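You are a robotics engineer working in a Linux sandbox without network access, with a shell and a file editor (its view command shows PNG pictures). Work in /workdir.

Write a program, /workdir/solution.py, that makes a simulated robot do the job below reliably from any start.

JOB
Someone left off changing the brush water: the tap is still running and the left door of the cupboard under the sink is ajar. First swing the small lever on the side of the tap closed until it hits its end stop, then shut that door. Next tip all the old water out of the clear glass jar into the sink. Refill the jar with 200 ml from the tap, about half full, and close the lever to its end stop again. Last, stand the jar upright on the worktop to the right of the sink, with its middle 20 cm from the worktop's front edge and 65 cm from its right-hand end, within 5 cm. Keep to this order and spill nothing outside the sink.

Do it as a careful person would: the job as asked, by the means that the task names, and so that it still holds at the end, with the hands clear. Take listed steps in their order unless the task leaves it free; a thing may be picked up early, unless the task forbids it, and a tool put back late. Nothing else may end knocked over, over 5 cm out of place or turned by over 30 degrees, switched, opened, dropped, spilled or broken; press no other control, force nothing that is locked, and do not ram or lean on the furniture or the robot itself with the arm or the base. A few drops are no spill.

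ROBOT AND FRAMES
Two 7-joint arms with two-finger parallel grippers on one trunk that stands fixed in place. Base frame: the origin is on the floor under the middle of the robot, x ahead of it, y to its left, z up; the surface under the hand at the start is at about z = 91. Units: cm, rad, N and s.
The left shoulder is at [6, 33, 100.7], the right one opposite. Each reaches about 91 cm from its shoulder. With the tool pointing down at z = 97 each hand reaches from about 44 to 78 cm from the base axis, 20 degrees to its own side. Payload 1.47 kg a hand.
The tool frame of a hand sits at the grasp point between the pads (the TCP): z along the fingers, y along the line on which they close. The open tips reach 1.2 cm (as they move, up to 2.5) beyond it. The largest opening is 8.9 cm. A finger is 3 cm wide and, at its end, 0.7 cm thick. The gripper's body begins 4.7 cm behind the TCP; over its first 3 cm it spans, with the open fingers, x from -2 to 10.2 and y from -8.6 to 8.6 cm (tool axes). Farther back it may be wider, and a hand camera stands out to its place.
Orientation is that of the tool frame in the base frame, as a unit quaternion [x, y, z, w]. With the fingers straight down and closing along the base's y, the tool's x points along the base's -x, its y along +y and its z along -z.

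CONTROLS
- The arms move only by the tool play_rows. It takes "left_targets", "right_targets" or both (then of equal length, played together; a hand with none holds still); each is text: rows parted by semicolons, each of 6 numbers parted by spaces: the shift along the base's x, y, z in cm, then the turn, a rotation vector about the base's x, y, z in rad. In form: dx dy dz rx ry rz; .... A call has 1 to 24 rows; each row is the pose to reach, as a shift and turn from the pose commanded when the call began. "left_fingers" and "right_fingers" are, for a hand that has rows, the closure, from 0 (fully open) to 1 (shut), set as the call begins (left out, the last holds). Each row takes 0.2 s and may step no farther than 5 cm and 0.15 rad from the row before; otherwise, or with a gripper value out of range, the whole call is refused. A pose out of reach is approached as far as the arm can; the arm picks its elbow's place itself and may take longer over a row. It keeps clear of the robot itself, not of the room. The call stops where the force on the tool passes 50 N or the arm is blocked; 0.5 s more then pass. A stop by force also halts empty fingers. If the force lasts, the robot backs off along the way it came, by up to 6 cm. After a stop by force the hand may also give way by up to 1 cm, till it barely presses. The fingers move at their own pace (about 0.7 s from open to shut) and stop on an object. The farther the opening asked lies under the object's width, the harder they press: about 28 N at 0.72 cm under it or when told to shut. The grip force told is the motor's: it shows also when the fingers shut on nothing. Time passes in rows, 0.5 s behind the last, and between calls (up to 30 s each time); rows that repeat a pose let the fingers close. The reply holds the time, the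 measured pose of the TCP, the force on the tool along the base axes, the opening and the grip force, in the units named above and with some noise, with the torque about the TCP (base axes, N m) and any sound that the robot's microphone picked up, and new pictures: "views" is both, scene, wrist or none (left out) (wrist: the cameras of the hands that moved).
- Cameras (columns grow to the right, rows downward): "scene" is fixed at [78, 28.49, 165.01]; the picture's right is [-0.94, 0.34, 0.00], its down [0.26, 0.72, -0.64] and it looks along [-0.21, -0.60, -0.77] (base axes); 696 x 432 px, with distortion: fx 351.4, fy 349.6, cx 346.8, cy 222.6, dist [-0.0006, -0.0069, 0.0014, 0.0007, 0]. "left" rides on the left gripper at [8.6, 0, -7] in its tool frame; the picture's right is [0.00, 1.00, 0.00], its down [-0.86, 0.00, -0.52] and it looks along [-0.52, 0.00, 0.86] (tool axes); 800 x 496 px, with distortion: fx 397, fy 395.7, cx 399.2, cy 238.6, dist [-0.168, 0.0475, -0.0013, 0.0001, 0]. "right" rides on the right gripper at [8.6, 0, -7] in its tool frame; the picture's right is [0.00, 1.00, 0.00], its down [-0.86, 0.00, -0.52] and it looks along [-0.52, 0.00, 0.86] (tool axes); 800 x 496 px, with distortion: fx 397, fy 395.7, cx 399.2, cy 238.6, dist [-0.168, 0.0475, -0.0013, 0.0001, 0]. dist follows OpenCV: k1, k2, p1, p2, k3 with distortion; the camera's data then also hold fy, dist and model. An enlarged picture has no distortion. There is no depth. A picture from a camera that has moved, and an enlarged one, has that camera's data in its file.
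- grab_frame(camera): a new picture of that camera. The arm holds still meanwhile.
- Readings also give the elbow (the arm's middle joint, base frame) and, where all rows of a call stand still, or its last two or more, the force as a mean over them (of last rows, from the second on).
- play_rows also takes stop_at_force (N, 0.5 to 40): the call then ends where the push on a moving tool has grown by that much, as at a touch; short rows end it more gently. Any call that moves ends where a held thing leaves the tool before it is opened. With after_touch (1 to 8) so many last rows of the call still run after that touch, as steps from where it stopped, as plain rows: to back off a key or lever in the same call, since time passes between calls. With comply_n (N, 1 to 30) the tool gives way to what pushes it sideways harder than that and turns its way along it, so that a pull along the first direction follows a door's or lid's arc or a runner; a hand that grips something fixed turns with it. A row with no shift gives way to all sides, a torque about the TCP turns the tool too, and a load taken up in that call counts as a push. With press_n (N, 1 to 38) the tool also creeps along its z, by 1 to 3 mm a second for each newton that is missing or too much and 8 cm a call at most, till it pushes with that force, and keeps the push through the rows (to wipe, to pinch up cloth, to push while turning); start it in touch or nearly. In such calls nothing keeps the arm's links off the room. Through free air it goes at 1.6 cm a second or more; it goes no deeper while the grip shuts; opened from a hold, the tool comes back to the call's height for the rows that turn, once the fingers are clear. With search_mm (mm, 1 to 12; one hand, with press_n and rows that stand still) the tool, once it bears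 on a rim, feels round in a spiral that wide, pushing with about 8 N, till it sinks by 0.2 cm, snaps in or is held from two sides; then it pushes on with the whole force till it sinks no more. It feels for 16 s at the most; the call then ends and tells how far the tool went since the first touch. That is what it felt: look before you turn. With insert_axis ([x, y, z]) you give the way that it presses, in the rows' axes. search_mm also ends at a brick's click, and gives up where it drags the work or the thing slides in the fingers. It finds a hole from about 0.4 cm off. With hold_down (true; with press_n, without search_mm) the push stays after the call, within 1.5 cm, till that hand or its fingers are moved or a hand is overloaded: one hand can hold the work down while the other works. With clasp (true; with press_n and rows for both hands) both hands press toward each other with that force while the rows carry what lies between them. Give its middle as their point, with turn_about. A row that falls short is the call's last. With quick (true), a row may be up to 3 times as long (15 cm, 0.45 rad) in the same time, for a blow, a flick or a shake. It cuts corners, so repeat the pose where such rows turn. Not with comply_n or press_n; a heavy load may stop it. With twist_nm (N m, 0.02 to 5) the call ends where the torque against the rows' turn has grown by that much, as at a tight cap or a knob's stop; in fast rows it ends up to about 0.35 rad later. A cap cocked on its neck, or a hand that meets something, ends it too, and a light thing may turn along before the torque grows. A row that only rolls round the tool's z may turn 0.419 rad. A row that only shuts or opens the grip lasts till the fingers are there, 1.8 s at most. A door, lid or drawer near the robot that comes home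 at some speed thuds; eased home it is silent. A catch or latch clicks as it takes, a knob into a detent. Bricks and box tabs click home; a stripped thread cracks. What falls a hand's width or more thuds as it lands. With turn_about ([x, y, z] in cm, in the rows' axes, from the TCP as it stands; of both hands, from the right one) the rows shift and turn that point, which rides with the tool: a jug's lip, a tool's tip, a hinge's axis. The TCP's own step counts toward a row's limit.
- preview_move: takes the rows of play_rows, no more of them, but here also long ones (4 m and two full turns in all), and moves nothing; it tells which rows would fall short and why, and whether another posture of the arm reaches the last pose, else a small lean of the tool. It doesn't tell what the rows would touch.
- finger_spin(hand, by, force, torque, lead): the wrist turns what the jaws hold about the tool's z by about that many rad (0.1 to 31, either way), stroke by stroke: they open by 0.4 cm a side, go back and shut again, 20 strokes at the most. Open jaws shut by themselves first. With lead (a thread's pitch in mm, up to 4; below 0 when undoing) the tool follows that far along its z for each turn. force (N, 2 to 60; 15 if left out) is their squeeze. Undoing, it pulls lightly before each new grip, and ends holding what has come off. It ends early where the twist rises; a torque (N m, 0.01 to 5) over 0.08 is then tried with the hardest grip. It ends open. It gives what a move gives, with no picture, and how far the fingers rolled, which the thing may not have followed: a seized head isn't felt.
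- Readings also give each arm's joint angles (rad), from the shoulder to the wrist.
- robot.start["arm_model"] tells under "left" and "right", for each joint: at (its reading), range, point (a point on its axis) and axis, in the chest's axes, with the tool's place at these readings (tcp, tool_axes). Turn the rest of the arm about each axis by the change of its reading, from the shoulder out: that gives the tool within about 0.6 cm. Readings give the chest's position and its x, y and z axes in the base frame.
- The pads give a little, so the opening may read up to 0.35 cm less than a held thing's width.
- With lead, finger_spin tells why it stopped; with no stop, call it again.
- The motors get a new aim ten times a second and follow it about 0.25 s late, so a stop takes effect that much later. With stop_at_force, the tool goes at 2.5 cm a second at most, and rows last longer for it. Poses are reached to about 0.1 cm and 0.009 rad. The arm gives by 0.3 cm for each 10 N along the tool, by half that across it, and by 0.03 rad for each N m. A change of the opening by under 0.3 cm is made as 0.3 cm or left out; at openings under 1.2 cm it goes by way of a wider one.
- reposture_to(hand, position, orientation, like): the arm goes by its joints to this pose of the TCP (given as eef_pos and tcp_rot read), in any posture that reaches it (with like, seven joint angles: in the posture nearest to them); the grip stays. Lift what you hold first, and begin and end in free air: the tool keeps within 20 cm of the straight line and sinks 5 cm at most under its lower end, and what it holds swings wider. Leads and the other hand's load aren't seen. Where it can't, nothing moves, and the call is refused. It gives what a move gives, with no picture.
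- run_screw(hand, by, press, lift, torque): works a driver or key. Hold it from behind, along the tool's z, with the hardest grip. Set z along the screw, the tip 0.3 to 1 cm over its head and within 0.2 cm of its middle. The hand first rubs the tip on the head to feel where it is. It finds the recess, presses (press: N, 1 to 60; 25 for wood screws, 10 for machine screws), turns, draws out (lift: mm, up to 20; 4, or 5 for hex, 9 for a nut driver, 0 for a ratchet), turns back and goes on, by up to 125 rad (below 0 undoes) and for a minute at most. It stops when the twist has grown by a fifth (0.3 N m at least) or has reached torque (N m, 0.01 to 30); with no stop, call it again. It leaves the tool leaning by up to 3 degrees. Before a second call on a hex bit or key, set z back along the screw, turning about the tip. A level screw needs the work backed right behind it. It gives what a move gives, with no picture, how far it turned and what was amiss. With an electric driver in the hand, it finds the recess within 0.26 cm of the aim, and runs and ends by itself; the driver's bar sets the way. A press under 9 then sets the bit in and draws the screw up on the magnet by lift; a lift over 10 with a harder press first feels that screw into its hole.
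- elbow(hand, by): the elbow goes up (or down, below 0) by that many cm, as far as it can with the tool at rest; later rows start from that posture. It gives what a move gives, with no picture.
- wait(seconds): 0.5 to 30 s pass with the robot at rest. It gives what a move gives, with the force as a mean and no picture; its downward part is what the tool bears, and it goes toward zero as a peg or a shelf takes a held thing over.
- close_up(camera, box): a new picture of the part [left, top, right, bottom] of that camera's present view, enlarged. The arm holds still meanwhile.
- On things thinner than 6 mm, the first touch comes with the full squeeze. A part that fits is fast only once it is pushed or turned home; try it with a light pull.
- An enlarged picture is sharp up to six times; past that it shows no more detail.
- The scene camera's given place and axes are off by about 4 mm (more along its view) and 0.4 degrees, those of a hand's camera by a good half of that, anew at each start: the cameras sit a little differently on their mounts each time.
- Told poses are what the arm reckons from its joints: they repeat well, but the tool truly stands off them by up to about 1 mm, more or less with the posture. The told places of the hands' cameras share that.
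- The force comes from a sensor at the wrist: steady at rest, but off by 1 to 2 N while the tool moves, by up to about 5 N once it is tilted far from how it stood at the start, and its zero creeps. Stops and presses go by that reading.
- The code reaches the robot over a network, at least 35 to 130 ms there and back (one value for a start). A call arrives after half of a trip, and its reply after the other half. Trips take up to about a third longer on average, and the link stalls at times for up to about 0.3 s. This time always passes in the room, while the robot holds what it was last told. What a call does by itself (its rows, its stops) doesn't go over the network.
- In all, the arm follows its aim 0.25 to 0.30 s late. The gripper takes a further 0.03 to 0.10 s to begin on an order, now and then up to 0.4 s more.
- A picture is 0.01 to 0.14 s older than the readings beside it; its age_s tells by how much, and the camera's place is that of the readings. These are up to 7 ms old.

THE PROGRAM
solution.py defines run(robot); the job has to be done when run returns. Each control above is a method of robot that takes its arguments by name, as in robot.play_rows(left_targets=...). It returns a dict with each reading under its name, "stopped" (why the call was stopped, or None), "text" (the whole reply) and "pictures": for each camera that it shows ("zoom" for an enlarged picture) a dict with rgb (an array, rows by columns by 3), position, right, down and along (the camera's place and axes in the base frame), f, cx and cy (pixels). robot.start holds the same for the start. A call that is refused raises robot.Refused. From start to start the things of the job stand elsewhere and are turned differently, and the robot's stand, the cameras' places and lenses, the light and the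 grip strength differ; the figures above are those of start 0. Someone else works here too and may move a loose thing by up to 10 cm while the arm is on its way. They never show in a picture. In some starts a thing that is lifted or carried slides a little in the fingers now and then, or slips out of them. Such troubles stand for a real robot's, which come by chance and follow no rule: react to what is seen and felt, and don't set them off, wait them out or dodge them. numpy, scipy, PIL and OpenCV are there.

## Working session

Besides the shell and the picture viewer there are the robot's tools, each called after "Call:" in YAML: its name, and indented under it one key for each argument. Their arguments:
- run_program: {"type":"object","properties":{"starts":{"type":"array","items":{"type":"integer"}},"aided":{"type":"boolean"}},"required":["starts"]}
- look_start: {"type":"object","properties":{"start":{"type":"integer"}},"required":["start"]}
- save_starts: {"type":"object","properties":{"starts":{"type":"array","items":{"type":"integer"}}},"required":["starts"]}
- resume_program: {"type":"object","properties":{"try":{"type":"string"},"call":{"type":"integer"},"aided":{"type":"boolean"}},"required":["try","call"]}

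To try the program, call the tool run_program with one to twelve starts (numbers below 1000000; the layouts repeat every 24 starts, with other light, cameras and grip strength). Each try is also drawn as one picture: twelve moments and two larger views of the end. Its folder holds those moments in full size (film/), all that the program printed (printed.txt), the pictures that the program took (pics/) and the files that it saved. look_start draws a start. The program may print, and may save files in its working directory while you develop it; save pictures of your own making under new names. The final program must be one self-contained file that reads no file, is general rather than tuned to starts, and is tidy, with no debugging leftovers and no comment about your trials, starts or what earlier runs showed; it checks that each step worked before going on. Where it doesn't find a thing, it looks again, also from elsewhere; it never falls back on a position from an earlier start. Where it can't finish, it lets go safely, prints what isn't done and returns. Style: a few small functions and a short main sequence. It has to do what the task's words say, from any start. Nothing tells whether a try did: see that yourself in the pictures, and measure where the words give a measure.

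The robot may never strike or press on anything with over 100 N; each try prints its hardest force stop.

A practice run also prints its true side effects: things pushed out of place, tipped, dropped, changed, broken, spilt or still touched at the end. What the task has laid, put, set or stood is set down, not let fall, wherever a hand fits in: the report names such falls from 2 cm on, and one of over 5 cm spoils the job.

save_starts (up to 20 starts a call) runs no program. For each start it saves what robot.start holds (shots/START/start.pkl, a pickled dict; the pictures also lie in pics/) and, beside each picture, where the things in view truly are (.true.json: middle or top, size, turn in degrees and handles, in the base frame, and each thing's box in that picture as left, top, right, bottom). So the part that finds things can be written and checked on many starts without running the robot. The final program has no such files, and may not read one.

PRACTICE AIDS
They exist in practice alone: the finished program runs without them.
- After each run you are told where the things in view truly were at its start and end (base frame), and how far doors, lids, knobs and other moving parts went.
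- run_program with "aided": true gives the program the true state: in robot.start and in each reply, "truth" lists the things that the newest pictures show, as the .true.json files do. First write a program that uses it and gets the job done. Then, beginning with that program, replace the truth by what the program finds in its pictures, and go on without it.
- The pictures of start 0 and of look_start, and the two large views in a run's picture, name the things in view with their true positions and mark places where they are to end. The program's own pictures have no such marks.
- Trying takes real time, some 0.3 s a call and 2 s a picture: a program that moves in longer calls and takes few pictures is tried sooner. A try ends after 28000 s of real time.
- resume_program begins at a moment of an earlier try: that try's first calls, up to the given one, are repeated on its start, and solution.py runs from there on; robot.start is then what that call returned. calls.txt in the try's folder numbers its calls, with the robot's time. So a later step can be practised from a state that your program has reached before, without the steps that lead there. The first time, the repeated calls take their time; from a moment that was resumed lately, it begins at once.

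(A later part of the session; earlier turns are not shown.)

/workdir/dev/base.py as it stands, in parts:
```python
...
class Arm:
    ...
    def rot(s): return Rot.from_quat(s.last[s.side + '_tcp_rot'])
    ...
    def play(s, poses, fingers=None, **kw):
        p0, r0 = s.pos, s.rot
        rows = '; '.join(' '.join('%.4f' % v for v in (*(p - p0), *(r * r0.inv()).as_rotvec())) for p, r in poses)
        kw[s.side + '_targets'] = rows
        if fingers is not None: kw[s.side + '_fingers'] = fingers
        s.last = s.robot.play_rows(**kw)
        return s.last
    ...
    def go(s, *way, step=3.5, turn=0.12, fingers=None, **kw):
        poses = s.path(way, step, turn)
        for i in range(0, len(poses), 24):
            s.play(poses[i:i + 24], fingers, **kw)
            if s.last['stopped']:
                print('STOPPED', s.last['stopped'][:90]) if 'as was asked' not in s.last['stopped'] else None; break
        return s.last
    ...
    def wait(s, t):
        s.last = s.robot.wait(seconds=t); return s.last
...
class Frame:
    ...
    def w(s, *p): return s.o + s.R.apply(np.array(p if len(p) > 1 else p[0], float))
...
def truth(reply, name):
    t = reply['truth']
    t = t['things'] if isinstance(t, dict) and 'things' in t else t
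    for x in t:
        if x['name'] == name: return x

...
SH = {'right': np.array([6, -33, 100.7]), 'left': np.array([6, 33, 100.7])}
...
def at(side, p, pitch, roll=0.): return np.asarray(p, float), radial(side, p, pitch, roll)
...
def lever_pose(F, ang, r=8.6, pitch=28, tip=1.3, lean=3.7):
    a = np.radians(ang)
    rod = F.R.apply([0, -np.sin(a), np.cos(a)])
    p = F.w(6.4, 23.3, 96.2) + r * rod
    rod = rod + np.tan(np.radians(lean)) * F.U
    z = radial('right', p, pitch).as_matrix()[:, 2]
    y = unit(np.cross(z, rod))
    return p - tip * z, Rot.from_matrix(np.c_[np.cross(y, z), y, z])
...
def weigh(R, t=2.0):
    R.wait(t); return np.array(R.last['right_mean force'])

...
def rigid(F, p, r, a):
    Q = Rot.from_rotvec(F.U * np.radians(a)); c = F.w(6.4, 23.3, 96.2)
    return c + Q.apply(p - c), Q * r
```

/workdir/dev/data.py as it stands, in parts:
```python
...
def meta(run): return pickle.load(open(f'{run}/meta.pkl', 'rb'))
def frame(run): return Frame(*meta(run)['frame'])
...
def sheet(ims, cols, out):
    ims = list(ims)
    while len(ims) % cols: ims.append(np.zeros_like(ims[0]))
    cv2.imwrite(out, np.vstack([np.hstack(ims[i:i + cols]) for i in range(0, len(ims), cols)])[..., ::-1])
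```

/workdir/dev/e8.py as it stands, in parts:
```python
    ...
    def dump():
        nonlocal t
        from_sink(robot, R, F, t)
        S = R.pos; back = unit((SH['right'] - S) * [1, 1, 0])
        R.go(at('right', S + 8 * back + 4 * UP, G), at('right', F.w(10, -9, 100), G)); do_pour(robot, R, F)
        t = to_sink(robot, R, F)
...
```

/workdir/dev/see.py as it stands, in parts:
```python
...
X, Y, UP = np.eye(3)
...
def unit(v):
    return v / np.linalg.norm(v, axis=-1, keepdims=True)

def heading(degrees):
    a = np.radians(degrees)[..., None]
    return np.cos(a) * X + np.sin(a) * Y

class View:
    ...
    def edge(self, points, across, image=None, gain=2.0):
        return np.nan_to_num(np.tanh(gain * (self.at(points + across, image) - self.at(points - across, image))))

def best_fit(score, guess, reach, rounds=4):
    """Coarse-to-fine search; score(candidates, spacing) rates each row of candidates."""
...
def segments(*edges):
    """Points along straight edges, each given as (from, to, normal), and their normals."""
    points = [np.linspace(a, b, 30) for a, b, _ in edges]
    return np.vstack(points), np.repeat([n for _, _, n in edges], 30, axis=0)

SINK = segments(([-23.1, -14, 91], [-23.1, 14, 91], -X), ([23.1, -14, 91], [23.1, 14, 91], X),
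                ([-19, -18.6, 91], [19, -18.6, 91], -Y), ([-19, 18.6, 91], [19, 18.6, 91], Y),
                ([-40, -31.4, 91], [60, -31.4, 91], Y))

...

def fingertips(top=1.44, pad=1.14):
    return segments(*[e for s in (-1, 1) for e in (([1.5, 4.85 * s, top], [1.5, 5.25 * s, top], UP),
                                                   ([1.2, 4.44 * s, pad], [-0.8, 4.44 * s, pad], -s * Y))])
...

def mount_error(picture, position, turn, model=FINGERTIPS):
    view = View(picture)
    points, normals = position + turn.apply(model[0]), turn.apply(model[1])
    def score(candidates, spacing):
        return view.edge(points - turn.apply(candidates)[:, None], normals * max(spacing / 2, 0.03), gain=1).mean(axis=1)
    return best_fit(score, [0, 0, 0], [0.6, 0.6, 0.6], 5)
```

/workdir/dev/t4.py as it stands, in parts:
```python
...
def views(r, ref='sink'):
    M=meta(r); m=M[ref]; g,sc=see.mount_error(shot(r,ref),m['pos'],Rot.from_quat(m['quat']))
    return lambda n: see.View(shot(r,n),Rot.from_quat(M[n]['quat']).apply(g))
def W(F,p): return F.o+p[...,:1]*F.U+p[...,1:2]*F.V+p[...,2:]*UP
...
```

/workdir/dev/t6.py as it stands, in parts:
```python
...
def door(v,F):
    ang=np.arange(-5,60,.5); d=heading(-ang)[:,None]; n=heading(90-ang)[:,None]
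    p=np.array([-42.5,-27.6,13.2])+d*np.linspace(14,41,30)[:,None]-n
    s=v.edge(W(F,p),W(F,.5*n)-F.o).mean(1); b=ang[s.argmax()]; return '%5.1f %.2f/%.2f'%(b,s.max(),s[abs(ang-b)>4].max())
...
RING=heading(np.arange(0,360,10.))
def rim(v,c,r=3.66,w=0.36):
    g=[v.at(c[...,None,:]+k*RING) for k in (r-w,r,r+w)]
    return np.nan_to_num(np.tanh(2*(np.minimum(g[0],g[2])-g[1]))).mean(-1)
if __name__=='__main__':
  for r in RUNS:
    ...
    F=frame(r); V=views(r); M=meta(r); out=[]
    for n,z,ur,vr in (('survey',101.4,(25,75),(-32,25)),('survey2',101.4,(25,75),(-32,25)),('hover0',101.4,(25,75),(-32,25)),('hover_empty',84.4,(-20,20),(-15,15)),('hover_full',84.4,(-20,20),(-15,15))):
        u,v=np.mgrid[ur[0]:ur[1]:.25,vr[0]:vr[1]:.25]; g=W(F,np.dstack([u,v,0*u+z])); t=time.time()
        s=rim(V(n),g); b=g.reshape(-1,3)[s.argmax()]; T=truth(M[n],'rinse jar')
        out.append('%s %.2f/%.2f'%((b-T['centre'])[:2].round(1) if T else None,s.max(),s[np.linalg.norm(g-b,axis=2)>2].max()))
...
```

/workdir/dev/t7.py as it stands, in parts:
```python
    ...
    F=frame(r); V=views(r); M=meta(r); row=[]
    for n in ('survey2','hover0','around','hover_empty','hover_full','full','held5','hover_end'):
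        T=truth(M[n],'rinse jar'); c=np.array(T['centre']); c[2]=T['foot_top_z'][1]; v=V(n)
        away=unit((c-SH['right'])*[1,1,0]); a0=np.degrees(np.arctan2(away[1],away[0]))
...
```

View /tmp/o.png

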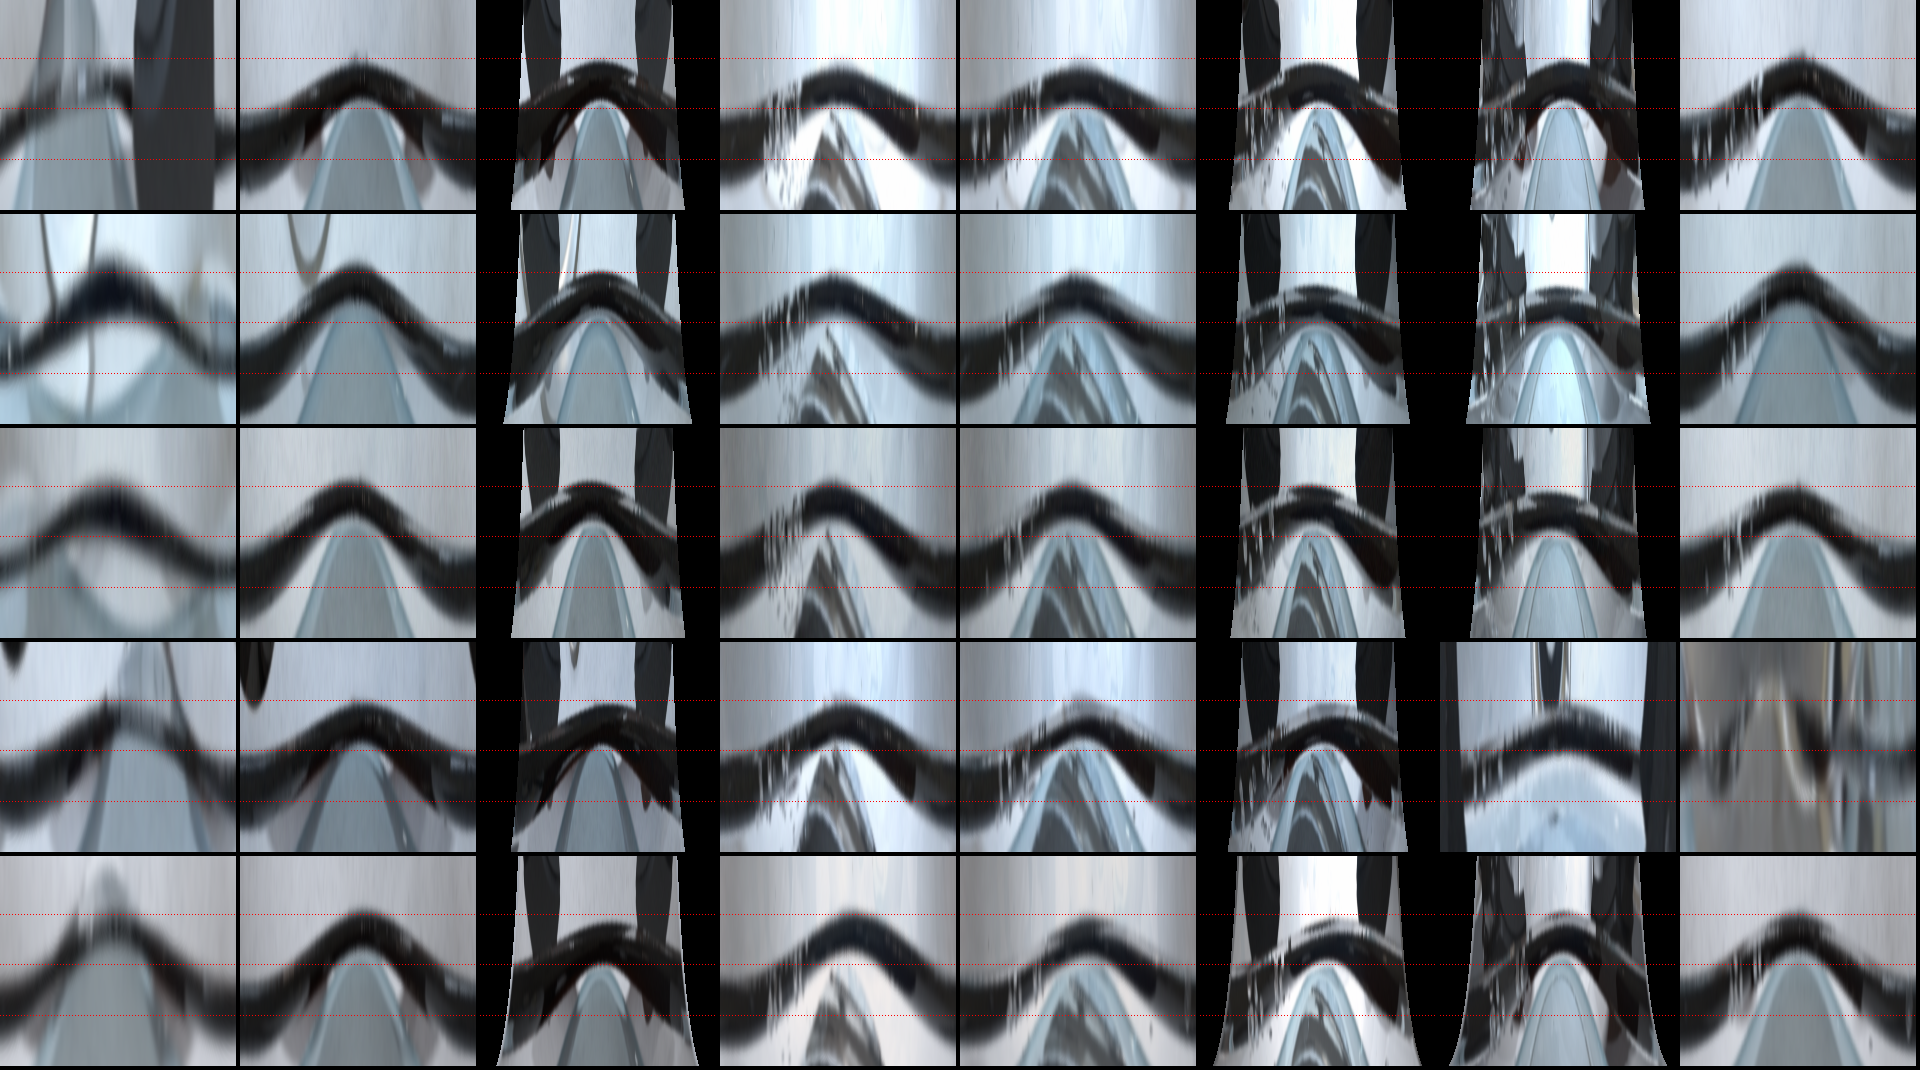

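```bash
cd /workdir/dev && python3 - <<'E'
s=open('see.py').read()
s=s[:s.index('def fingertips')]+'''FINGERTIPS = segments(*[edge for s in (-1, 1) for edge in (([1.3, 4.85 * s, 1.42], [1.3, 5.25 * s, 1.42], UP),
                                                           ([1.0, 4.44 * s, 1.12], [-1.0, 4.44 * s, 1.12], -s * Y))])
'''+s[s.index('\ndef mount_error'):]
open('see.py','w').write(s)
E
cat > t8.py <<'E'
from t6 import *
def outer(v,c,r,w=0.06,ring=RING):
    return v.edge(c[...,None,:]+r[...,None,None]*ring,ring*w,gain=1).mean(-1)
E=[];Jr=[]
for r in RUNS:
    F=frame(r); V=views(r); M=meta(r); v=V('sink'); row=[]
    for k in range(5):
        p,n=(m[30*k:30*k+30] for m in see.SINK); o=np.arange(-1,1,.02)
        s=v.edge(W(F,p+o[:,None,None]*n),W(F,.12*n)-F.o).mean(1); row.append(o[s.argmax()])
    E.append(row); row=[]
    for n in ('hover0','around','hover_empty','full'):
        T=truth(M[n],'rinse jar'); c=np.array(T['centre']); c[2]=T['foot_top_z'][1]; v=V(n)
        away=unit((c-SH['right'])*[1,1,0]); left=np.cross(UP,away)
        g,sc=see.best_fit(lambda k,sp: outer(v,c+k[:,:1]*away+k[:,1:2]*left,k[:,2],max(.04,sp/2)),[0,0,3.6],[.5,.5,.3])
        row+=list(g)
    Jr.append(row)
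print(np.array(E),np.mean(E,0),np.std(E,0)); print(np.array(Jr)); print(np.mean(Jr,0)); print(np.std(Jr,0))
E
python3 t8.py
```

```text
[[-0.26  0.06  0.   -0.46 -0.2 ]
 [-0.36  0.18  0.   -0.52 -0.22]
 [-0.58  0.32  0.   -0.52 -0.32]
 [ 0.2  -0.12 -0.16 -0.18 -0.18]
 [-0.1   0.08 -0.06 -0.34 -0.28]
 [ 0.08 -0.02  0.   -0.38 -0.38]
 [-0.16  0.14 -0.24 -0.18 -0.08]
 [-0.08  0.08 -0.02 -0.4  -0.34]] [-0.16  0.09 -0.06 -0.37 -0.25] [0.23 0.12 0.09 0.13 0.09]
[[ 0.19  0.07  3.58  0.06  0.07  3.54  0.09  0.18  3.63  0.15  0.17  3.57]
 [ 0.07  0.    3.59  0.01 -0.02  3.52  0.05  0.09  3.65  0.01  0.08  3.53]
 [ 0.08 -0.03  3.66  0.22 -0.04  3.58  0.09 -0.03  3.61  0.23  0.    3.55]
 [ 0.29  0.03  3.58  0.15 -0.02  3.53  0.12  0.02  3.63  0.01  0.02  3.52]
 [ 0.23  0.09  3.61  0.1   0.06  3.6   0.17  0.06  3.66  0.07  0.05  3.6 ]
 [ 0.08 -0.04  3.68  0.17 -0.08  3.62  0.13 -0.05  3.65  0.06 -0.1   3.57]
 [ 0.18 -0.08  3.64  0.1  -0.12  3.62  0.14 -0.14  3.63  0.04 -0.14  3.55]
 [ 0.12  0.    3.61  0.17 -0.04  3.6   0.08 -0.01  3.64  0.14 -0.03  3.59]]
[ 0.16  0.    3.62  0.12 -0.02  3.58  0.11  0.01  3.64  0.09  0.01  3.56]
[0.08 0.05 0.04 0.06 0.06 0.04 0.03 0.09 0.01 0.07 0.09 0.03]
```

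```bash
cd /workdir/dev && sed -i 's/\[-19, 18.6, 91\], \[19, 18.6, 91\]/[-19, 18.25, 91], [19, 18.25, 91]/; s/-31.4, 91/-31.65, 91/g' see.py && sed -i 's/r=3.66,w=0.36/r=3.42,w=0.42/; s/-27.6,13.2/-27.6,15.1/' t6.py && python3 t6.py && cat > t9.py <<'E'
from t6 import *
# level profiles
def prof(v,c,top,chan,r):
    away=unit((c-SH['right'])*[1,1,0]); a0=np.degrees(np.arctan2(away[1],away[0]))
    ring=heading(a0+np.linspace(60,300,48)); h=np.arange(0.5,9.5,.02)
    p=c*[1,1,0]+(top-10.5+h)[:,None,None]*UP+r*ring
    return h,v.edge(p,ring*0.12,chan,gain=3).mean(1)
def outer(v,c,w=0.06,ring=RING):
    return v.edge(c[...,None,:]+3.6*ring,ring*w,gain=1).mean(-1)
if __name__=='__main__':
  for r in RUNS:
    F=frame(r); V=views(r); M=meta(r); print(r[-10:],{k:np.round(v,2) for k,v in M.items() if k[:2]=='w_' or k=='fill'})
    for n in ('hover0','around','hover_empty','empty','hover_full','full','placed','hover_end'):
        T=truth(M[n],'rinse jar')
        if T is None or (n in('placed','hover_end') and T['centre'][2]<90): continue
        c=np.array(T['centre']); c[2]=top=T['foot_top_z'][1]; v=V(n)
        c,sc=see.best_fit(lambda k,sp: outer(v,k,max(.04,sp/2)),c,[.5,.5,.5]); out=[]
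        for chan in (v.rgb[...,0], v.rgb[...,0]-v.rgb[...,2], v.rgb[...,0]-v.rgb[...,1]):
            res=[]
            for rad in np.arange(3.1,3.9,.05):
                h,s=prof(v,c,c[2],chan,rad); res.append((s.max(),h[s.argmax()],rad,s[abs(h-h[s.argmax()])>.8].max()))
            out.append('%.2f h%.2f r%.2f (%.2f)'%max(res))
        print('   %-11s dz %.2f'%(n,c[2]-top),' | '.join(out))
E
python3 t9.py
```

```text
13_start16 door  18.5 0.87/0.05  -1.5 0.92/0.05 end 105.2 1.00/0.48
013_start2 door  19.0 0.85/0.03  -1.5 0.91/0.11 end 105.0 1.00/0.50
014_start1 door  18.0 0.80/0.05  -2.0 0.86/0.08 end 105.2 0.99/0.48
14_start13 door  18.5 0.87/0.04  -2.0 0.91/0.03 end 105.2 1.00/0.50
14_start20 door  18.5 0.85/0.05  -1.5 0.92/0.04 end 105.0 1.00/0.47
014_start3 door  17.0 0.64/0.10  -3.5 0.61/0.02 end 105.0 0.99/0.47
014_start7 door  19.0 0.86/0.04  -1.5 0.90/0.05 end 105.5 0.99/0.45
014_start9 door  17.0 0.67/0.11  -3.0 0.72/0.07 end 105.2 1.00/0.47
13_start16 [ 0.1 -0. ] 0.88/0.17 | [ 0.1 -0. ] 0.88/0.17 | [ 0.1 -0. ] 0.99/0.09 | [0.3 0.2] 0.92/0.05 | [0.3 0.2] 0.96/0.06 0.2
013_start2 [-0.1  0.1] 0.80/0.20 | [-0.1  0.1] 0.90/0.16 | [ 0.1 -0.1] 0.99/0.15 | [0.2 0.1] 0.98/0.05 | [0.2 0.1] 0.97/0.10 0.2
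014_start1 [0.2 0.1] 0.31/0.24 | [0.2 0.1] 0.45/0.18 | [ 0.1 -0.1] 0.99/0.12 | [ 0.1 -0.1] 0.98/0.05 | [ 0.1 -0.1] 0.96/0.06 0.2
14_start13 [0.2 0.1] 0.90/0.17 | [0.2 0.1] 0.86/0.16 | [ 0.3 -0.1] 0.98/0.11 | [0.2 0.1] 0.98/0.08 | [0.2 0.1] 0.95/0.08 0.2
14_start20 [ 0.1 -0.1] 0.82/0.11 | [ 0.1 -0.1] 0.87/0.13 | [ 0.3 -0.3] 0.89/0.10 | [0.1 0. ] 0.74/0.06 | [0.3 0.2] 0.86/0.06 0.2
014_start3 [ 0.1 -0.1] 0.93/0.18 | [ 0.1 -0.1] 0.93/0.16 | [ 0.1 -0.1] 0.98/0.12 | [ 0.2 -0.2] 0.91/0.07 | [ 0.2 -0.2] 0.94/0.06 0.2
014_start7 [0.3 0.1] 0.87/0.14 | [ 0.1 -0.1] 0.86/0.13 | [ 0.3 -0.2] 0.98/0.08 | [ 0.3 -0.1] 0.96/0.06 | [ 0.3 -0.1] 0.94/0.06 0.2
014_start9 [0.  0.2] 0.95/0.18 | [0.  0.2] 0.98/0.16 | [ 0.  -0.2] 0.97/0.10 | [ 0.1 -0.1] 0.88/0.06 | [0.3 0.1] 0.85/0.05 0.2
13_start16 {'w_old': np.float64(4.07), 'w_empty': np.float64(1.46), 'fill': array([20.6,  4.2,  1.5]), 'w_full': np.float64(3.93), 'w_end': np.float64(3.2)}
   hover0      dz -0.09 0.79 h6.42 r3.45 (0.33) | 0.44 h6.22 r3.50 (0.11) | 0.36 h6.22 r3.50 (0.07)
   around      dz -0.14 0.85 h5.40 r3.70 (0.37) | 0.53 h5.38 r3.70 (0.17) | 0.42 h5.38 r3.70 (0.14)
   hover_empty dz 0.12 0.91 h9.48 r3.85 (0.18) | 0.20 h9.36 r3.60 (0.09) | 0.10 h9.48 r3.50 (0.06)
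   empty       dz -0.07 0.69 h1.06 r3.55 (0.29) | 0.10 h9.48 r3.55 (0.08) | 0.07 h9.48 r3.45 (0.04)
   hover_full  dz -0.03 0.86 h6.10 r3.50 (0.61) | 0.39 h6.02 r3.50 (0.10) | 0.31 h6.02 r3.50 (0.08)
   full        dz -0.09 0.93 h5.88 r3.55 (0.65) | 0.46 h5.84 r3.55 (0.12) | 0.36 h5.84 r3.55 (0.08)
   placed      dz -0.18 0.86 h5.18 r3.75 (0.38) | 0.52 h5.32 r3.70 (0.12) | 0.42 h5.30 r3.70 (0.10)
   hover_end   dz -0.06 0.79 h6.30 r3.45 (0.26) | 0.42 h6.12 r3.50 (0.09) | 0.33 h6.12 r3.50 (0.07)Traceback (most recent call last):
  File "/workdir/dev/t9.py", line 12, in <module>
    F=frame(r); V=views(r); M=meta(r); print(r[-10:],{k:np.round(v,2) for k,v in M.items() if k[:2]=='w_' or k=='fill'})
                                                        ~~~~~~~~^^^^^
    return _wrapfunc(a, 'round', decimals=decimals, out=out)
    return _wrapit(obj, method, *args, **kwds)
    result = getattr(arr, method)(*args, **kwds)
TypeError: unsupported operand type(s) for *: 'NoneType' and 'float'
```

```bash
cd /workdir/dev && cat > t10.py <<'E'
from t9 import *
rads=np.arange(3.3,3.81,.1)
D=[];Hs=[]
for r in RUNS:
    F=frame(r); V=views(r); M=meta(r); res={}
    for n in ('hover0','around','hover_full','full','placed','hover_end'):
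        T=truth(M[n],'rinse jar')
        if T is None or (n in('placed','hover_end') and T['centre'][2]<90): continue
        c=np.array(T['centre']); c[2]=top=T['foot_top_z'][1]; v=V(n)
        c,sc=see.best_fit(lambda k,sp: outer(v,k,max(.04,sp/2)),c,[.5,.5,.5]); dz=c[2]-top
        c[:2]=see.best_fit(lambda k,sp: outer(v,np.c_[k,np.full(len(k),top)],max(.04,sp/2)),c[:2],[.3,.3])[0]; c[2]=top
        res[n]=np.array([(lambda h,s:h[s.argmax()])(*prof(v,c,top,v.rgb[...,0]-v.rgb[...,2],rad)) for rad in rads])
    for a,b in (('hover0','around'),('hover_full','full'),('hover_end','placed')):
        if a in res: D.append(res[a]-res[b])
    print(r[-10:],{n:round(float(h[2]),2) for n,h in res.items()},[round(float(M[k]),2) for k in ('w_old','w_empty','w_full','w_end')],np.array(M['fill'],float))
    Hs.append((res['around'][2],M['w_old'])); Hs.append((res['full'][2],M['w_full']))
print(rads); print(np.mean(D,0),np.std(D,0))
E
python3 t10.py
```

```text
13_start16 {'hover0': 6.16, 'around': 6.0, 'hover_full': 6.02, 'full': 5.92, 'placed': 5.92, 'hover_end': 6.08} [4.07, 1.46, 3.93, 3.2] [20.6  4.2  1.5]
013_start2 {'hover0': 6.16, 'around': 5.9, 'hover_full': 6.54, 'full': 6.08, 'placed': 6.08, 'hover_end': 6.54} [4.3, 2.28, 4.18, 3.78] [nan 4.4 1.5]
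014_start1 {'hover0': 6.2, 'around': 6.04, 'hover_full': 5.4, 'full': 5.32, 'placed': 5.34, 'hover_end': 5.5} [4.24, 2.06, 3.93, 3.53] [22.2  3.2  1.3]
14_start13 {'hover0': 6.06, 'around': 5.82, 'hover_full': 6.36, 'full': 5.94, 'placed': 6.04, 'hover_end': 6.5} [3.72, 1.68, 3.57, 3.96] [21.9  4.4  1.4]
14_start20 {'hover0': 6.18, 'around': 5.84, 'hover_full': 6.36, 'full': 6.02, 'placed': 6.0, 'hover_end': 6.36} [3.94, 2.01, 4.25, 4.03] [22.2  4.1  2.2]
014_start3 {'hover0': 6.24, 'around': 6.04, 'hover_full': 6.68, 'full': 6.64} [4.1, 1.81, 4.21, 0.39] [21.8  4.9  1.4]
014_start7 {'hover0': 6.08, 'around': 5.96, 'hover_full': 6.52, 'full': 6.16, 'placed': 6.1, 'hover_end': 6.44} [4.0, 2.07, 4.09, 4.28] [22.   4.5  1.4]
014_start9 {'hover0': 6.22, 'around': 6.06, 'hover_full': 5.88, 'full': 5.76} [3.84, 1.77, 4.0, -0.42] [21.1  3.7  1.6]
[3.3 3.4 3.5 3.6 3.7 3.8]
[ 0.55  0.51  0.25  0.11 -0.03 -0.15] [0.16 0.48 0.13 0.11 0.1  0.11]
```

```bash
cd /workdir/dev && cat > t11.py <<'E'
from t9 import *
ims=[]
for r in (RUNS[1],RUNS[3],RUNS[5],RUNS[2]):
    F=frame(r); V=views(r); M=meta(r)
    for n in ('hover0','around','hover_full','full'):
        T=truth(M[n],'rinse jar')
        c=np.array(T['centre']); c[2]=top=T['foot_top_z'][1]; v=V(n)
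        c[:2]=see.best_fit(lambda k,sp: outer(v,np.c_[k,np.full(len(k),top)],max(.04,sp/2)),c[:2],[.5,.5])[0]
        away=unit((c-SH['right'])*[1,1,0]); a0=np.degrees(np.arctan2(away[1],away[0]))
        ring=heading(a0+np.linspace(0,360,460)); h=np.arange(8,-0.5,-.03)
        P=c*[1,1,0]+(top-10.5+h)[:,None,None]*UP+3.68*ring
        im=np.nan_to_num(np.exp(np.dstack([v.at(P,v.rgb[...,k]) for k in range(3)]))-10).clip(0,255).astype(np.uint8)
        for k in (1,5,6): im[int((8-k)/.03),::4]=(255,0,0)
        ims.append(np.pad(im,((0,4),(0,4),(0,0))))
sheet(ims,4,'/tmp/o.png')
E
python3 t11.py
```

```text
(no output)
```

View /tmp/o.png

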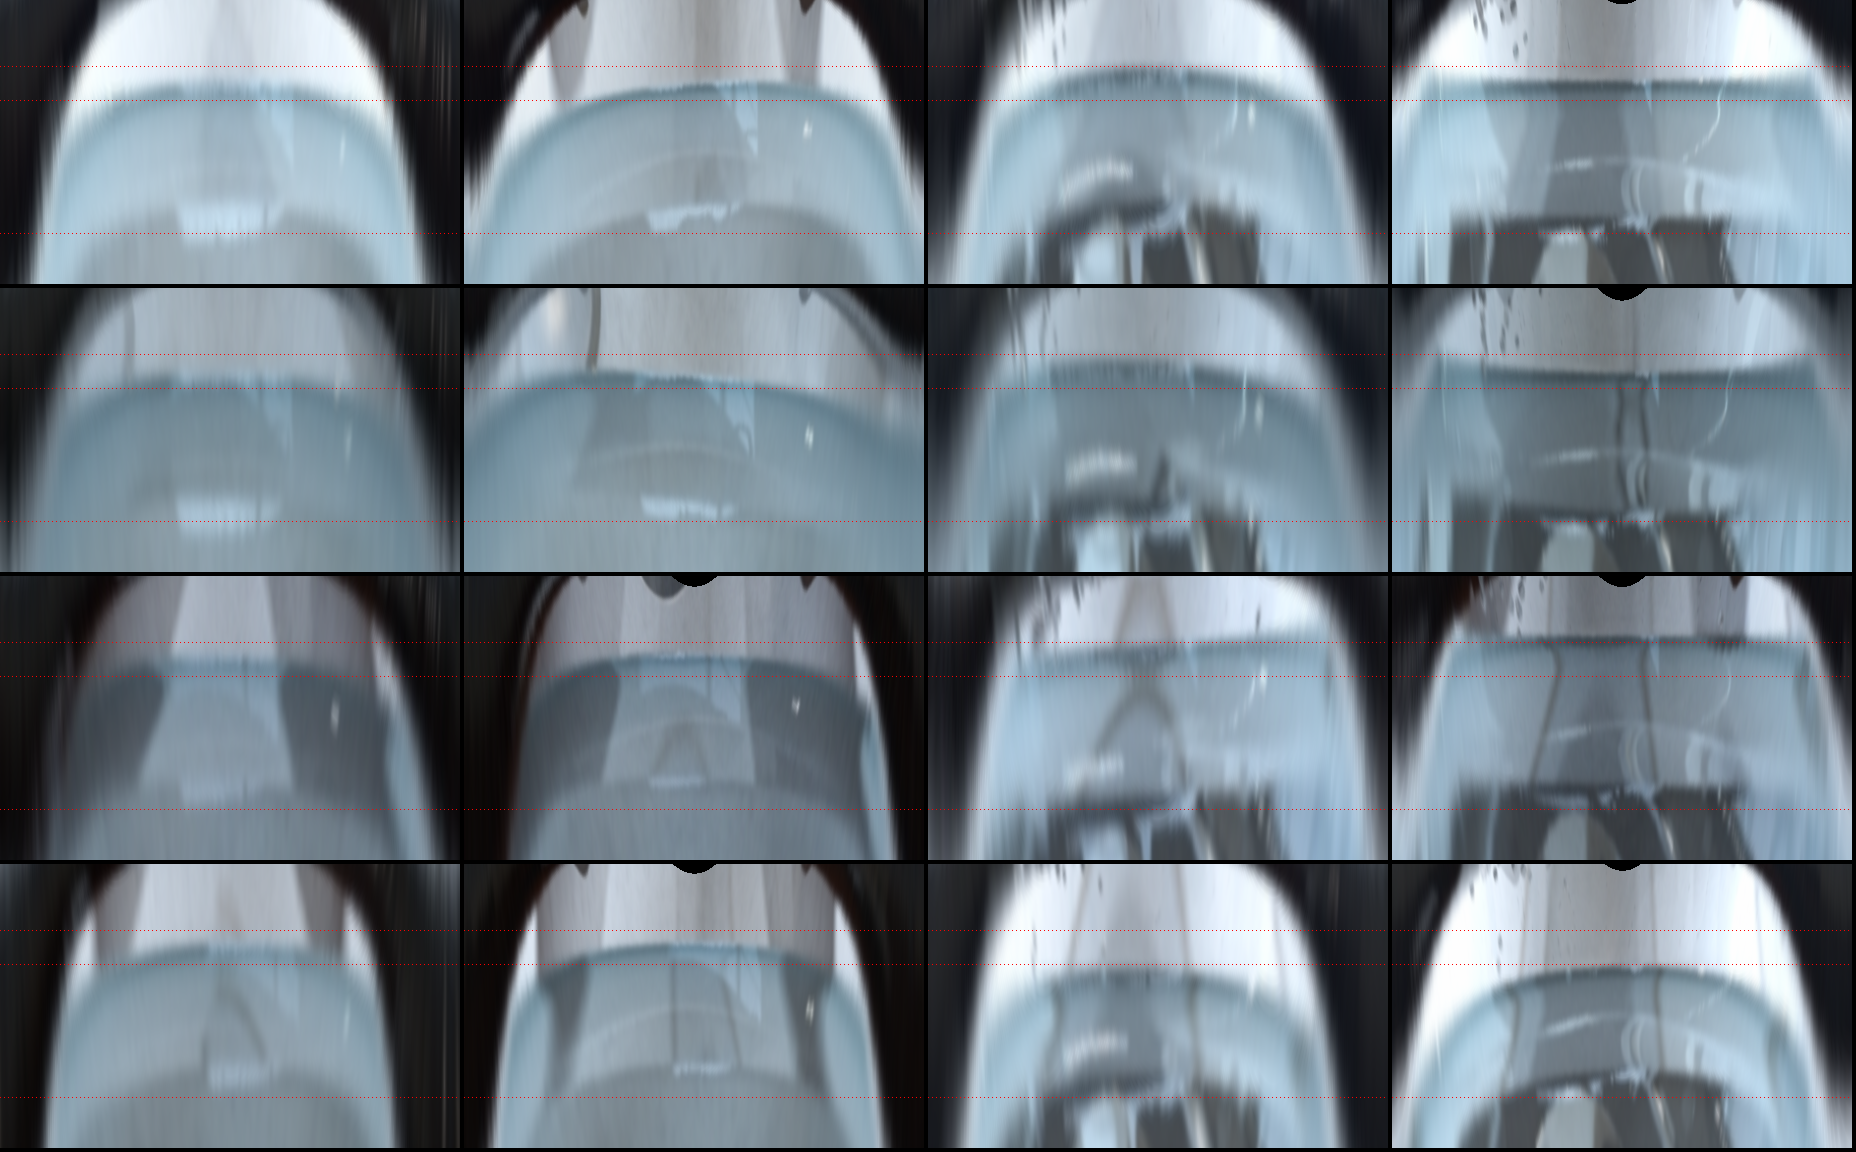

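```bash
cd /workdir && awk '{print $1,$2,$4}' runs/014_start13/calls.txt | sed -n 52,62p | tr '\n' ';'; cat > dev/e13.py <<'E'
def run(robot):
    R = Arm(robot, 'right'); R.wait(0.5); F = Frame(73.7, -38.4, -135); meta = {'frame': (73.7, -38.4, -135)}
    def shot(name):
        r = robot.grab_frame(camera='right'); pic = r['pictures']['right']
        meta[name] = dict(truth=r.get('truth'), pos=R.pos, quat=R.rot.as_quat())
        pickle.dump({k: v for k, v in pic.items() if k != 'rgb'}, open(name + '.cam', 'wb')); cv2.imwrite('my_' + name + '.png', pic['rgb'][..., ::-1])
        pickle.dump(meta, open('meta.pkl', 'wb')); return r
    S = F.w(0, 4.3, 82.2); back = unit((SH['right'] - S) * [1, 1, 0])
    p0, r0 = lever_pose(F, 0); fwd = unit((p0 - SH['right']) * [1, 1, 0]); z = r0.as_matrix()[:, 2]
    view = at('right', p0 - 15 * fwd + 0.5 * UP, 18); mid = at('right', S + 14 * back + 14 * UP, G)
    for k, hold in enumerate((None, 0.6, 1.5, 1.5, 0)):
        if hold is not None:
            R.go(mid, at('right', p0 - 20 * fwd + 2 * UP, 30), view, (p0 - 5 * z, r0), (p0, r0), fingers=0.6)
            R.play([(p0, r0)] * 5, fingers=1); t0 = R.last['time']
            R.play([rigid(F, p0, r0, a) for a in [5.5, 11, 16.5, 22] + [22] * int(round(hold / .2)) + [16.5, 11, 5.5, 1.5]]); print('t', R.last['time'] - t0, R.last['stopped'])
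            R.play([rigid(F, p0, r0, a) for a in np.arange(1, -6, -0.7)], stop_at_force=10)
            R.play([(R.pos, R.rot)] * 3, fingers=0.6)
            R.go((p0 - 5 * z, r0), view); R.go(at('right', p0 - 20 * fwd + 2 * UP, 30), mid, fingers=0)
        R.go(at('right', S + 7 * UP, G)); J = np.array(truth(shot('hover%d' % k), 'rinse jar')['centre']); J[2] = 82.2
        ws = []
        for i in range(8):
            R.go(at('right', J, G)); R.go(at('right', J + 1.2 * UP, G), step=0.6); w0 = weigh(R, 2)
            R.go(at('right', J, G)); R.play([at('right', J, G)] * 4, fingers=1)
            R.go(at('right', J + 1.2 * UP, G), step=0.6); ws.append(w0[2] - weigh(R, 2)[2])
            R.go(at('right', J + 0.1 * UP, G), step=0.4); R.play([(R.pos, R.rot)] * 4, fingers=0)
        print(k, hold, np.array(ws), np.mean(ws).round(3)); meta['w%d' % k] = ws
        R.go(at('right', S + 7 * UP, G)); shot('after%d' % k)
E
cat dev/base.py dev/e13.py > solution.py; ls runs/014_start13/pics | tr '\n' ' '
```

```text
52 84.4 wait;53 86.2 play_rows;54 87.8 play_rows;55 89.3 wait;56 89.4 grab_frame;57 90.4 play_rows;58 90.4 grab_frame;59 94.8 play_rows;60 96.4 play_rows;61 97.7 play_rows;62 97.8 grab_frame;000_left.json 000_left.png 000_right.json 000_right.png 000_scene.json 000_scene.png 002_right.json 002_right.png 005_right.json 005_right.png 007_right.json 007_right.png 011_right.json 011_right.png 018_scene.json 018_scene.png 021_right.json 021_right.png 022_scene.json 022_scene.png 026_left.json 026_left.png 030_scene.json 030_scene.png 032_left.json 032_left.png 035_right.json 035_right.png 037_right.json 037_right.png 039_right.json 039_right.png 042_right.json 042_right.png 048_right.json 048_right.png 050_right.json 050_right.png 057_right.json 057_right.png 060_right.json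 060_right.png 062_right.json 062_right.png 068_right.json 068_right.png 070_right.json 070_right.png 075_scene.json 075_scene.png 082_right.json 082_right.png 083_scene.json 083_scene.png 086_right.json 086_right.png 091_right.json 091_right.png 095_right.json 095_right.png 098_right.json 098_right.png 100_right.json 100_right.png 106_right.json 106_right.png 108_right.json 108_right.png 
```

Call:
resume_program:
  try: "runs/014_start13"
  call: 58
  aided: true

```text
start 13: the program ran to its end; ended at 705 s after 409 calls; force stops 0; side effects: none; picture: runs/016_start13/film.png
truly, at the start (base frame, cm): tap lever middle [85.1, -58.2, 97.7], turned to 40.0 degrees (shut 0.0, open 40.0); left sink cupboard door middle [65.3, 1.5, 44.3], turned to 20.0 degrees (shut 0.0, open 94.0); rinse jar middle [43.3, -54.2, 96.2], turned -53.0 degrees; sink bowl middle [73.7, -38.4, 75.2], turned -135.0 degrees; right worktop top [25.7, -85.5, 91.0], turned -135.0 degrees; mug middle [15.6, -72.1, 95.7], turned -135.0 degrees
truly, at the end (base frame, cm): tap lever middle [86.0, -59.1, 98.2], turned to -0.0 degrees (shut 0.0, open 40.0); left sink cupboard door middle [69.8, -4.4, 44.3], turned to -0.0 degrees (shut 0.0, open 94.0); rinse jar middle [77.0, -41.6, 79.2], turned -33.0 degrees; sink bowl middle [73.7, -38.4, 75.2], turned -135.0 degrees; right worktop top [25.7, -85.5, 91.0], turned -135.0 degrees; plug middle [103.2, -41.0, 92.6], turned -135.0 degrees; tap spout middle [84.7, -49.4, 118.2], turned to -0.0 degrees (shut 0.0, open 60.0)
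truly, parts that move: tap lever turns from 0 (shut) to 40 (open) degrees: 40 at the start, -0 to 40 on the way, -0 at the end; left sink cupboard door turns from 0 (shut) to 94 (open) degrees: 20 at the start, -0 to 20 on the way, -0 at the end; tap spout turns from 0 (shut) to 60 (open) degrees: 0 at the start, 0 to 0 on the way, -0 at the end; right sink cupboard door turns from 0 (shut) to 94 (open) degrees: 0 at the start, 0 to 0 on the way, 0 at the end; kettle lid turns from 0 (shut) to 82 (open) degrees: -0 at the start, -0 to -0 on the way, -0 at the end; kettle switch turns from 0 (shut) to 14 (open) degrees: 0 at the start, 0 to 0 on the way, 0 at the end
0 None [1.93 1.33 2.1  2.36 1.86 2.09 1.98 2.24] 1.986
t 2.799999999999983 None
1 0.6 [2.56 2.19 2.31 2.49 2.36 2.33 2.47 2.56] 2.409
t 3.7999999999999545 None
2 1.5 [3.24 3.51 3.68 3.08 3.31 3.46 3.07 2.84] 3.274
t 3.8000000000000114 None
3 1.5 [ 3.77  3.86  4.44  3.73  3.98 -2.22  4.13  3.9 ] 3.199
t 2.2000000000000455 None
4 0 [4.45 4.88 4.38 4.34 4.41 4.91 4.27 4.3 ] 4.492
```

```bash
cd /workdir/dev && cat > t12.py <<'E'
from t9 import *
r='../runs/016_start13'; M=meta(r); F=frame(r); V=views(r,'hover0'); ims=[]
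for k in range(5):
  for n in ('hover%d'%k,'after%d'%k):
    T=truth(M[n],'rinse jar'); c=np.array(T['centre']); c[2]=top=T['foot_top_z'][1]; v=V(n)
    c[:2]=see.best_fit(lambda k,sp: outer(v,np.c_[k,np.full(len(k),top)],max(.04,sp/2)),c[:2],[.5,.5])[0]
    out=[]
    for rad in (3.4,3.5,3.6,3.7):
        h,s=prof(v,c,top,v.rgb[...,0]-v.rgb[...,2],rad); out.append('%.2f (%.2f)'%(h[s.argmax()],s.max()))
    w=np.array(M['w%d'%k]); print(n,*out,'w %.2f'%w[w>0].mean())
  ims.append(cv2.resize(v.pic['rgb'][220:440,290:510],None,fx=1.7,fy=1.7))
sheet(ims,5,'/tmp/o.png')
E
python3 t12.py
```

```text
hover0 1.94 (0.05) 9.48 (0.10) 9.48 (0.15) 9.36 (0.14) w 1.99
after0 2.16 (0.06) 1.56 (0.07) 9.48 (0.16) 9.40 (0.17) w 1.99
hover1 2.72 (0.28) 2.24 (0.30) 1.74 (0.32) 1.26 (0.31) w 2.41
after1 2.64 (0.29) 2.14 (0.31) 1.64 (0.32) 1.12 (0.31) w 2.41
hover2 4.70 (0.25) 4.26 (0.27) 3.82 (0.27) 3.38 (0.26) w 3.27
after2 4.74 (0.24) 4.28 (0.26) 3.84 (0.26) 3.38 (0.25) w 3.27
hover3 7.00 (0.25) 6.60 (0.28) 6.18 (0.28) 5.80 (0.26) w 3.97
after3 6.82 (0.25) 6.42 (0.28) 5.96 (0.29) 5.58 (0.28) w 3.97
hover4 7.28 (0.21) 6.92 (0.24) 6.50 (0.27) 6.10 (0.27) w 4.49
after4 7.32 (0.20) 6.96 (0.24) 6.52 (0.27) 6.12 (0.28) w 4.49
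```

View /tmp/o.png

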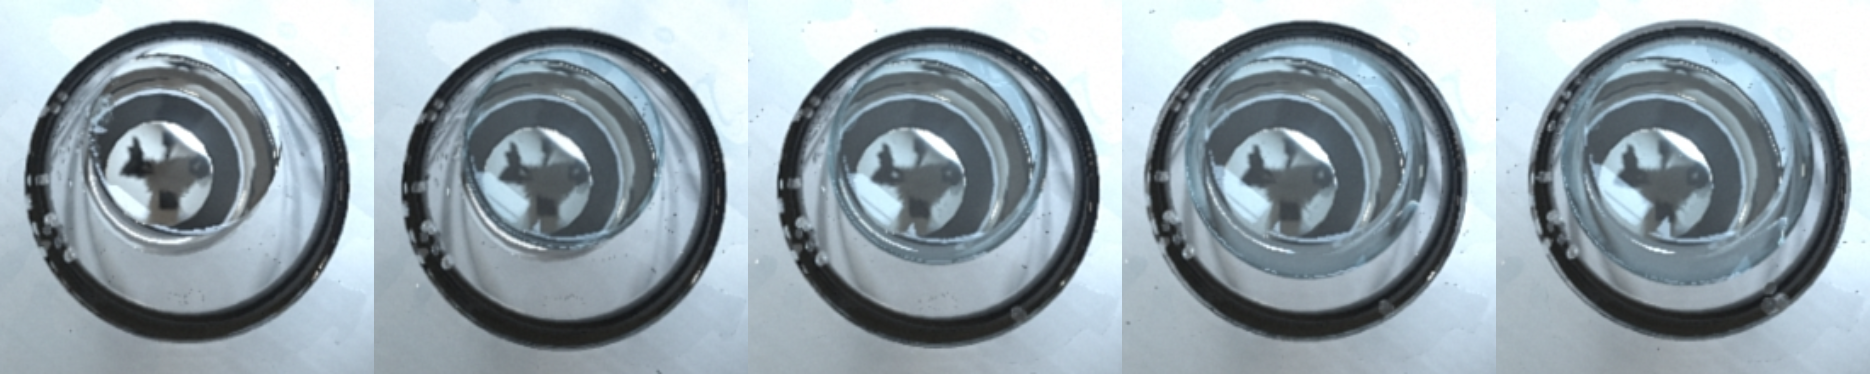

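```bash
cd /workdir/dev && cat > t13.py <<'E'
from t9 import *
def level(v,c,rad=3.5):
    """c: rim centre"""
    red=v.rgb[...,0]-v.rgb[...,2]
    def score(k,sp): return v.edge(k[:,None]+rad*RING,RING*max(.1,sp/2),red,gain=3).mean(1)
    hs=c-np.arange(2,10,.1)[:,None]*UP; s=score(hs,.3)
    g,sc=see.best_fit(score,hs[s.argmax()],[.25,.25,.8])
    return g[2]-c[2]+10.5,sc,np.linalg.norm(g[:2]-c[:2]),hs[s.argmax()][2]-c[2]+10.5
def one(V,M,n):
    T=truth(M[n],'rinse jar')
    if T is None or (n=='hover_end' and T['centre'][2]<90): return ''
    c=np.array(T['centre']); c[2]=top=T['foot_top_z'][1]; v=V(n)
    c[:2]=see.best_fit(lambda k,sp: rim(v,np.c_[k,np.full(len(k),top)]),c[:2],[.5,.5])[0]
    return '%s %.2f (%.2f %.2f %.1f)'%(n,*level(v,c))
if __name__=='__main__':
  r='../runs/016_start13'; M=meta(r); V=views(r,'hover0')
  for k in range(5): print(one(V,M,'hover%d'%k),one(V,M,'after%d'%k))
  for r in RUNS:
    V=views(r); M=meta(r); print(r[-8:],*[one(V,M,n) for n in ('hover0','hover_empty','hover_full','hover_end')],np.array(M['fill'],float))
E
python3 t13.py
```

```text
hover0 9.80 (0.26 0.15 8.5) after0 0.30 (0.07 0.28 1.6)
hover1 2.41 (0.31 0.05 2.4) after1 2.27 (0.32 0.05 2.2)
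hover2 4.24 (0.27 0.04 4.4) after2 4.26 (0.30 0.05 4.3)
hover3 6.42 (0.23 0.08 6.7) after3 6.28 (0.26 0.08 6.5)
hover4 6.85 (0.23 0.12 7.2) after4 6.92 (0.23 0.09 7.1)
_start16 hover0 6.11 (0.42 0.04 6.3) hover_empty 1.29 (0.09 0.05 1.6) hover_full 5.71 (0.28 0.13 6.1) hover_end 6.06 (0.35 0.05 6.2) [20.6  4.2  1.5]
3_start2 hover0 6.09 (0.42 0.05 6.3) hover_empty 1.36 (0.19 0.09 1.8) hover_full 6.23 (0.34 0.14 6.7) hover_end 6.48 (0.43 0.02 6.6) [nan 4.4 1.5]
4_start1 hover0 6.02 (0.47 0.10 6.3) hover_empty 1.17 (0.14 0.15 1.7) hover_full 5.29 (0.31 0.15 5.5) hover_end 5.44 (0.44 0.08 5.6) [22.2  3.2  1.3]
_start13 hover0 6.09 (0.40 0.02 6.2) hover_empty 1.43 (0.06 0.06 1.7) hover_full 6.20 (0.27 0.12 6.6) hover_end 6.48 (0.40 0.01 6.6) [21.9  4.4  1.4]
_start20 hover0 6.19 (0.38 0.03 6.3) hover_empty 1.43 (0.10 0.04 1.7) hover_full 6.19 (0.30 0.09 6.4) hover_end 6.38 (0.40 0.05 6.4) [22.2  4.1  2.2]
4_start3 hover0 6.15 (0.45 0.03 6.3) hover_empty 1.49 (0.15 0.04 1.6) hover_full 6.97 (0.32 0.01 7.1)  [21.8  4.9  1.4]
4_start7 hover0 6.14 (0.44 0.02 6.2) hover_empty 1.21 (0.14 0.03 1.3) hover_full 6.27 (0.32 0.09 6.5) hover_end 6.52 (0.40 0.01 6.6) [22.   4.5  1.4]
4_start9 hover0 6.23 (0.34 0.03 6.3) hover_empty 9.77 (0.18 0.05 8.5) hover_full 5.69 (0.25 0.10 6.0)  [21.1  3.7  1.6]
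```

```bash
cd /workdir/dev && cat > t14.py <<'E'
from t9 import *
def inhand(v,tcp):
    away=unit((tcp-SH['right'])*[1,1,0])
    a,z=np.mgrid[-1.5:1.5:.05,-3:3.5:.05]; g=tcp+a[...,None]*away+z[...,None]*UP
    s=rim(v,g,3.4,.4); i=s.argmax(); return a.flat[i],z.flat[i],s.max(),s[abs(z-z.flat[i])>1].max()
for r in RUNS:
    V=views(r); M=meta(r); out=[]
    for n in ('around','held0','held1','held2','held3','held4','held5','held6'):
        T=truth(M[n],'rinse jar'); tcp=M[n]['pos']; away=unit((tcp-SH['right'])*[1,1,0])
        t=time.time(); a,z,s,s2=inhand(V(n),tcp)
        out.append('%4.1f %4.1f %.2f/%.2f'%(a-(T['centre']-tcp)@away,z-(T['foot_top_z'][1]-tcp[2]),s,s2))
    print(r[-7:],'|'.join(out))
E
python3 t14.py
```

```text
start16  0.1 -0.3 0.68/0.15| 0.1 -0.4 0.70/0.18| 0.1 -0.4 0.65/0.14| 0.1 -0.6 0.52/0.19| 0.3 -0.4 0.39/0.15| 0.1 -0.4 0.54/0.11| 0.0 -0.4 0.59/0.17| 0.1 -0.5 0.56/0.20
_start2  0.0 -0.2 0.66/0.21|-0.0 -0.4 0.55/0.30| 0.1 -0.4 0.62/0.26|-0.0 -0.5 0.53/0.34| 0.1 -0.4 0.43/0.29| 0.0 -0.4 0.55/0.24| 0.1 -0.4 0.47/0.24| 0.1 -0.4 0.39/0.35
_start1  0.1 -0.2 0.63/0.19| 0.2 -0.4 0.54/0.24| 0.0 -0.5 0.61/0.18| 0.0 -0.5 0.48/0.25| 0.0 -0.5 0.50/0.27| 0.1 -0.4 0.52/0.26| 0.1 -0.3 0.58/0.20| 0.1 -0.4 0.53/0.21
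start13  0.2 -0.3 0.69/0.14| 0.1 -0.4 0.62/0.25| 0.1 -0.4 0.60/0.24| 0.0 -0.5 0.51/0.30| 0.0 -0.5 0.55/0.35| 0.1 -0.4 0.43/0.40| 0.1 -0.4 0.54/0.23| 0.1 -0.4 0.51/0.26
start20  0.2 -0.2 0.67/0.17| 0.1 -0.3 0.64/0.16| 0.1 -0.3 0.68/0.16| 0.1 -0.3 0.52/0.19| 0.1 -0.2 0.48/0.23| 0.1 -0.2 0.58/0.14| 0.1 -0.2 0.62/0.17| 0.3 -0.2 0.58/0.16
_start3  0.1 -0.3 0.60/0.21| 0.0 -0.4 0.57/0.28|-0.0 -0.3 0.50/0.23| 0.0 -0.3 0.39/0.24| 0.1 -0.4 0.37/0.23| 0.1 -0.2 0.41/0.24|-3.1 11.6 -0.01/-0.02|-11.9 13.2 0.03/0.03
_start7 -0.0 -0.2 0.66/0.24| 0.3 -0.3 0.56/0.36| 0.0 -0.5 0.60/0.21| 0.0 -0.5 0.50/0.26| 0.0 -0.4 0.57/0.29| 0.2 -0.4 0.54/0.30| 0.1 -0.6 0.56/0.26| 0.2 -0.5 0.56/0.34
_start9  0.1 -0.3 0.67/0.15|-0.1 -0.3 0.65/0.19| 0.0 -0.5 0.63/0.21| 0.1 -0.3 0.42/0.25| 0.1 -0.3 0.41/0.26| 0.2 -0.3 0.40/0.24|-1.5 12.1 0.03/0.01|-10.5 14.1 0.04/0.03
```

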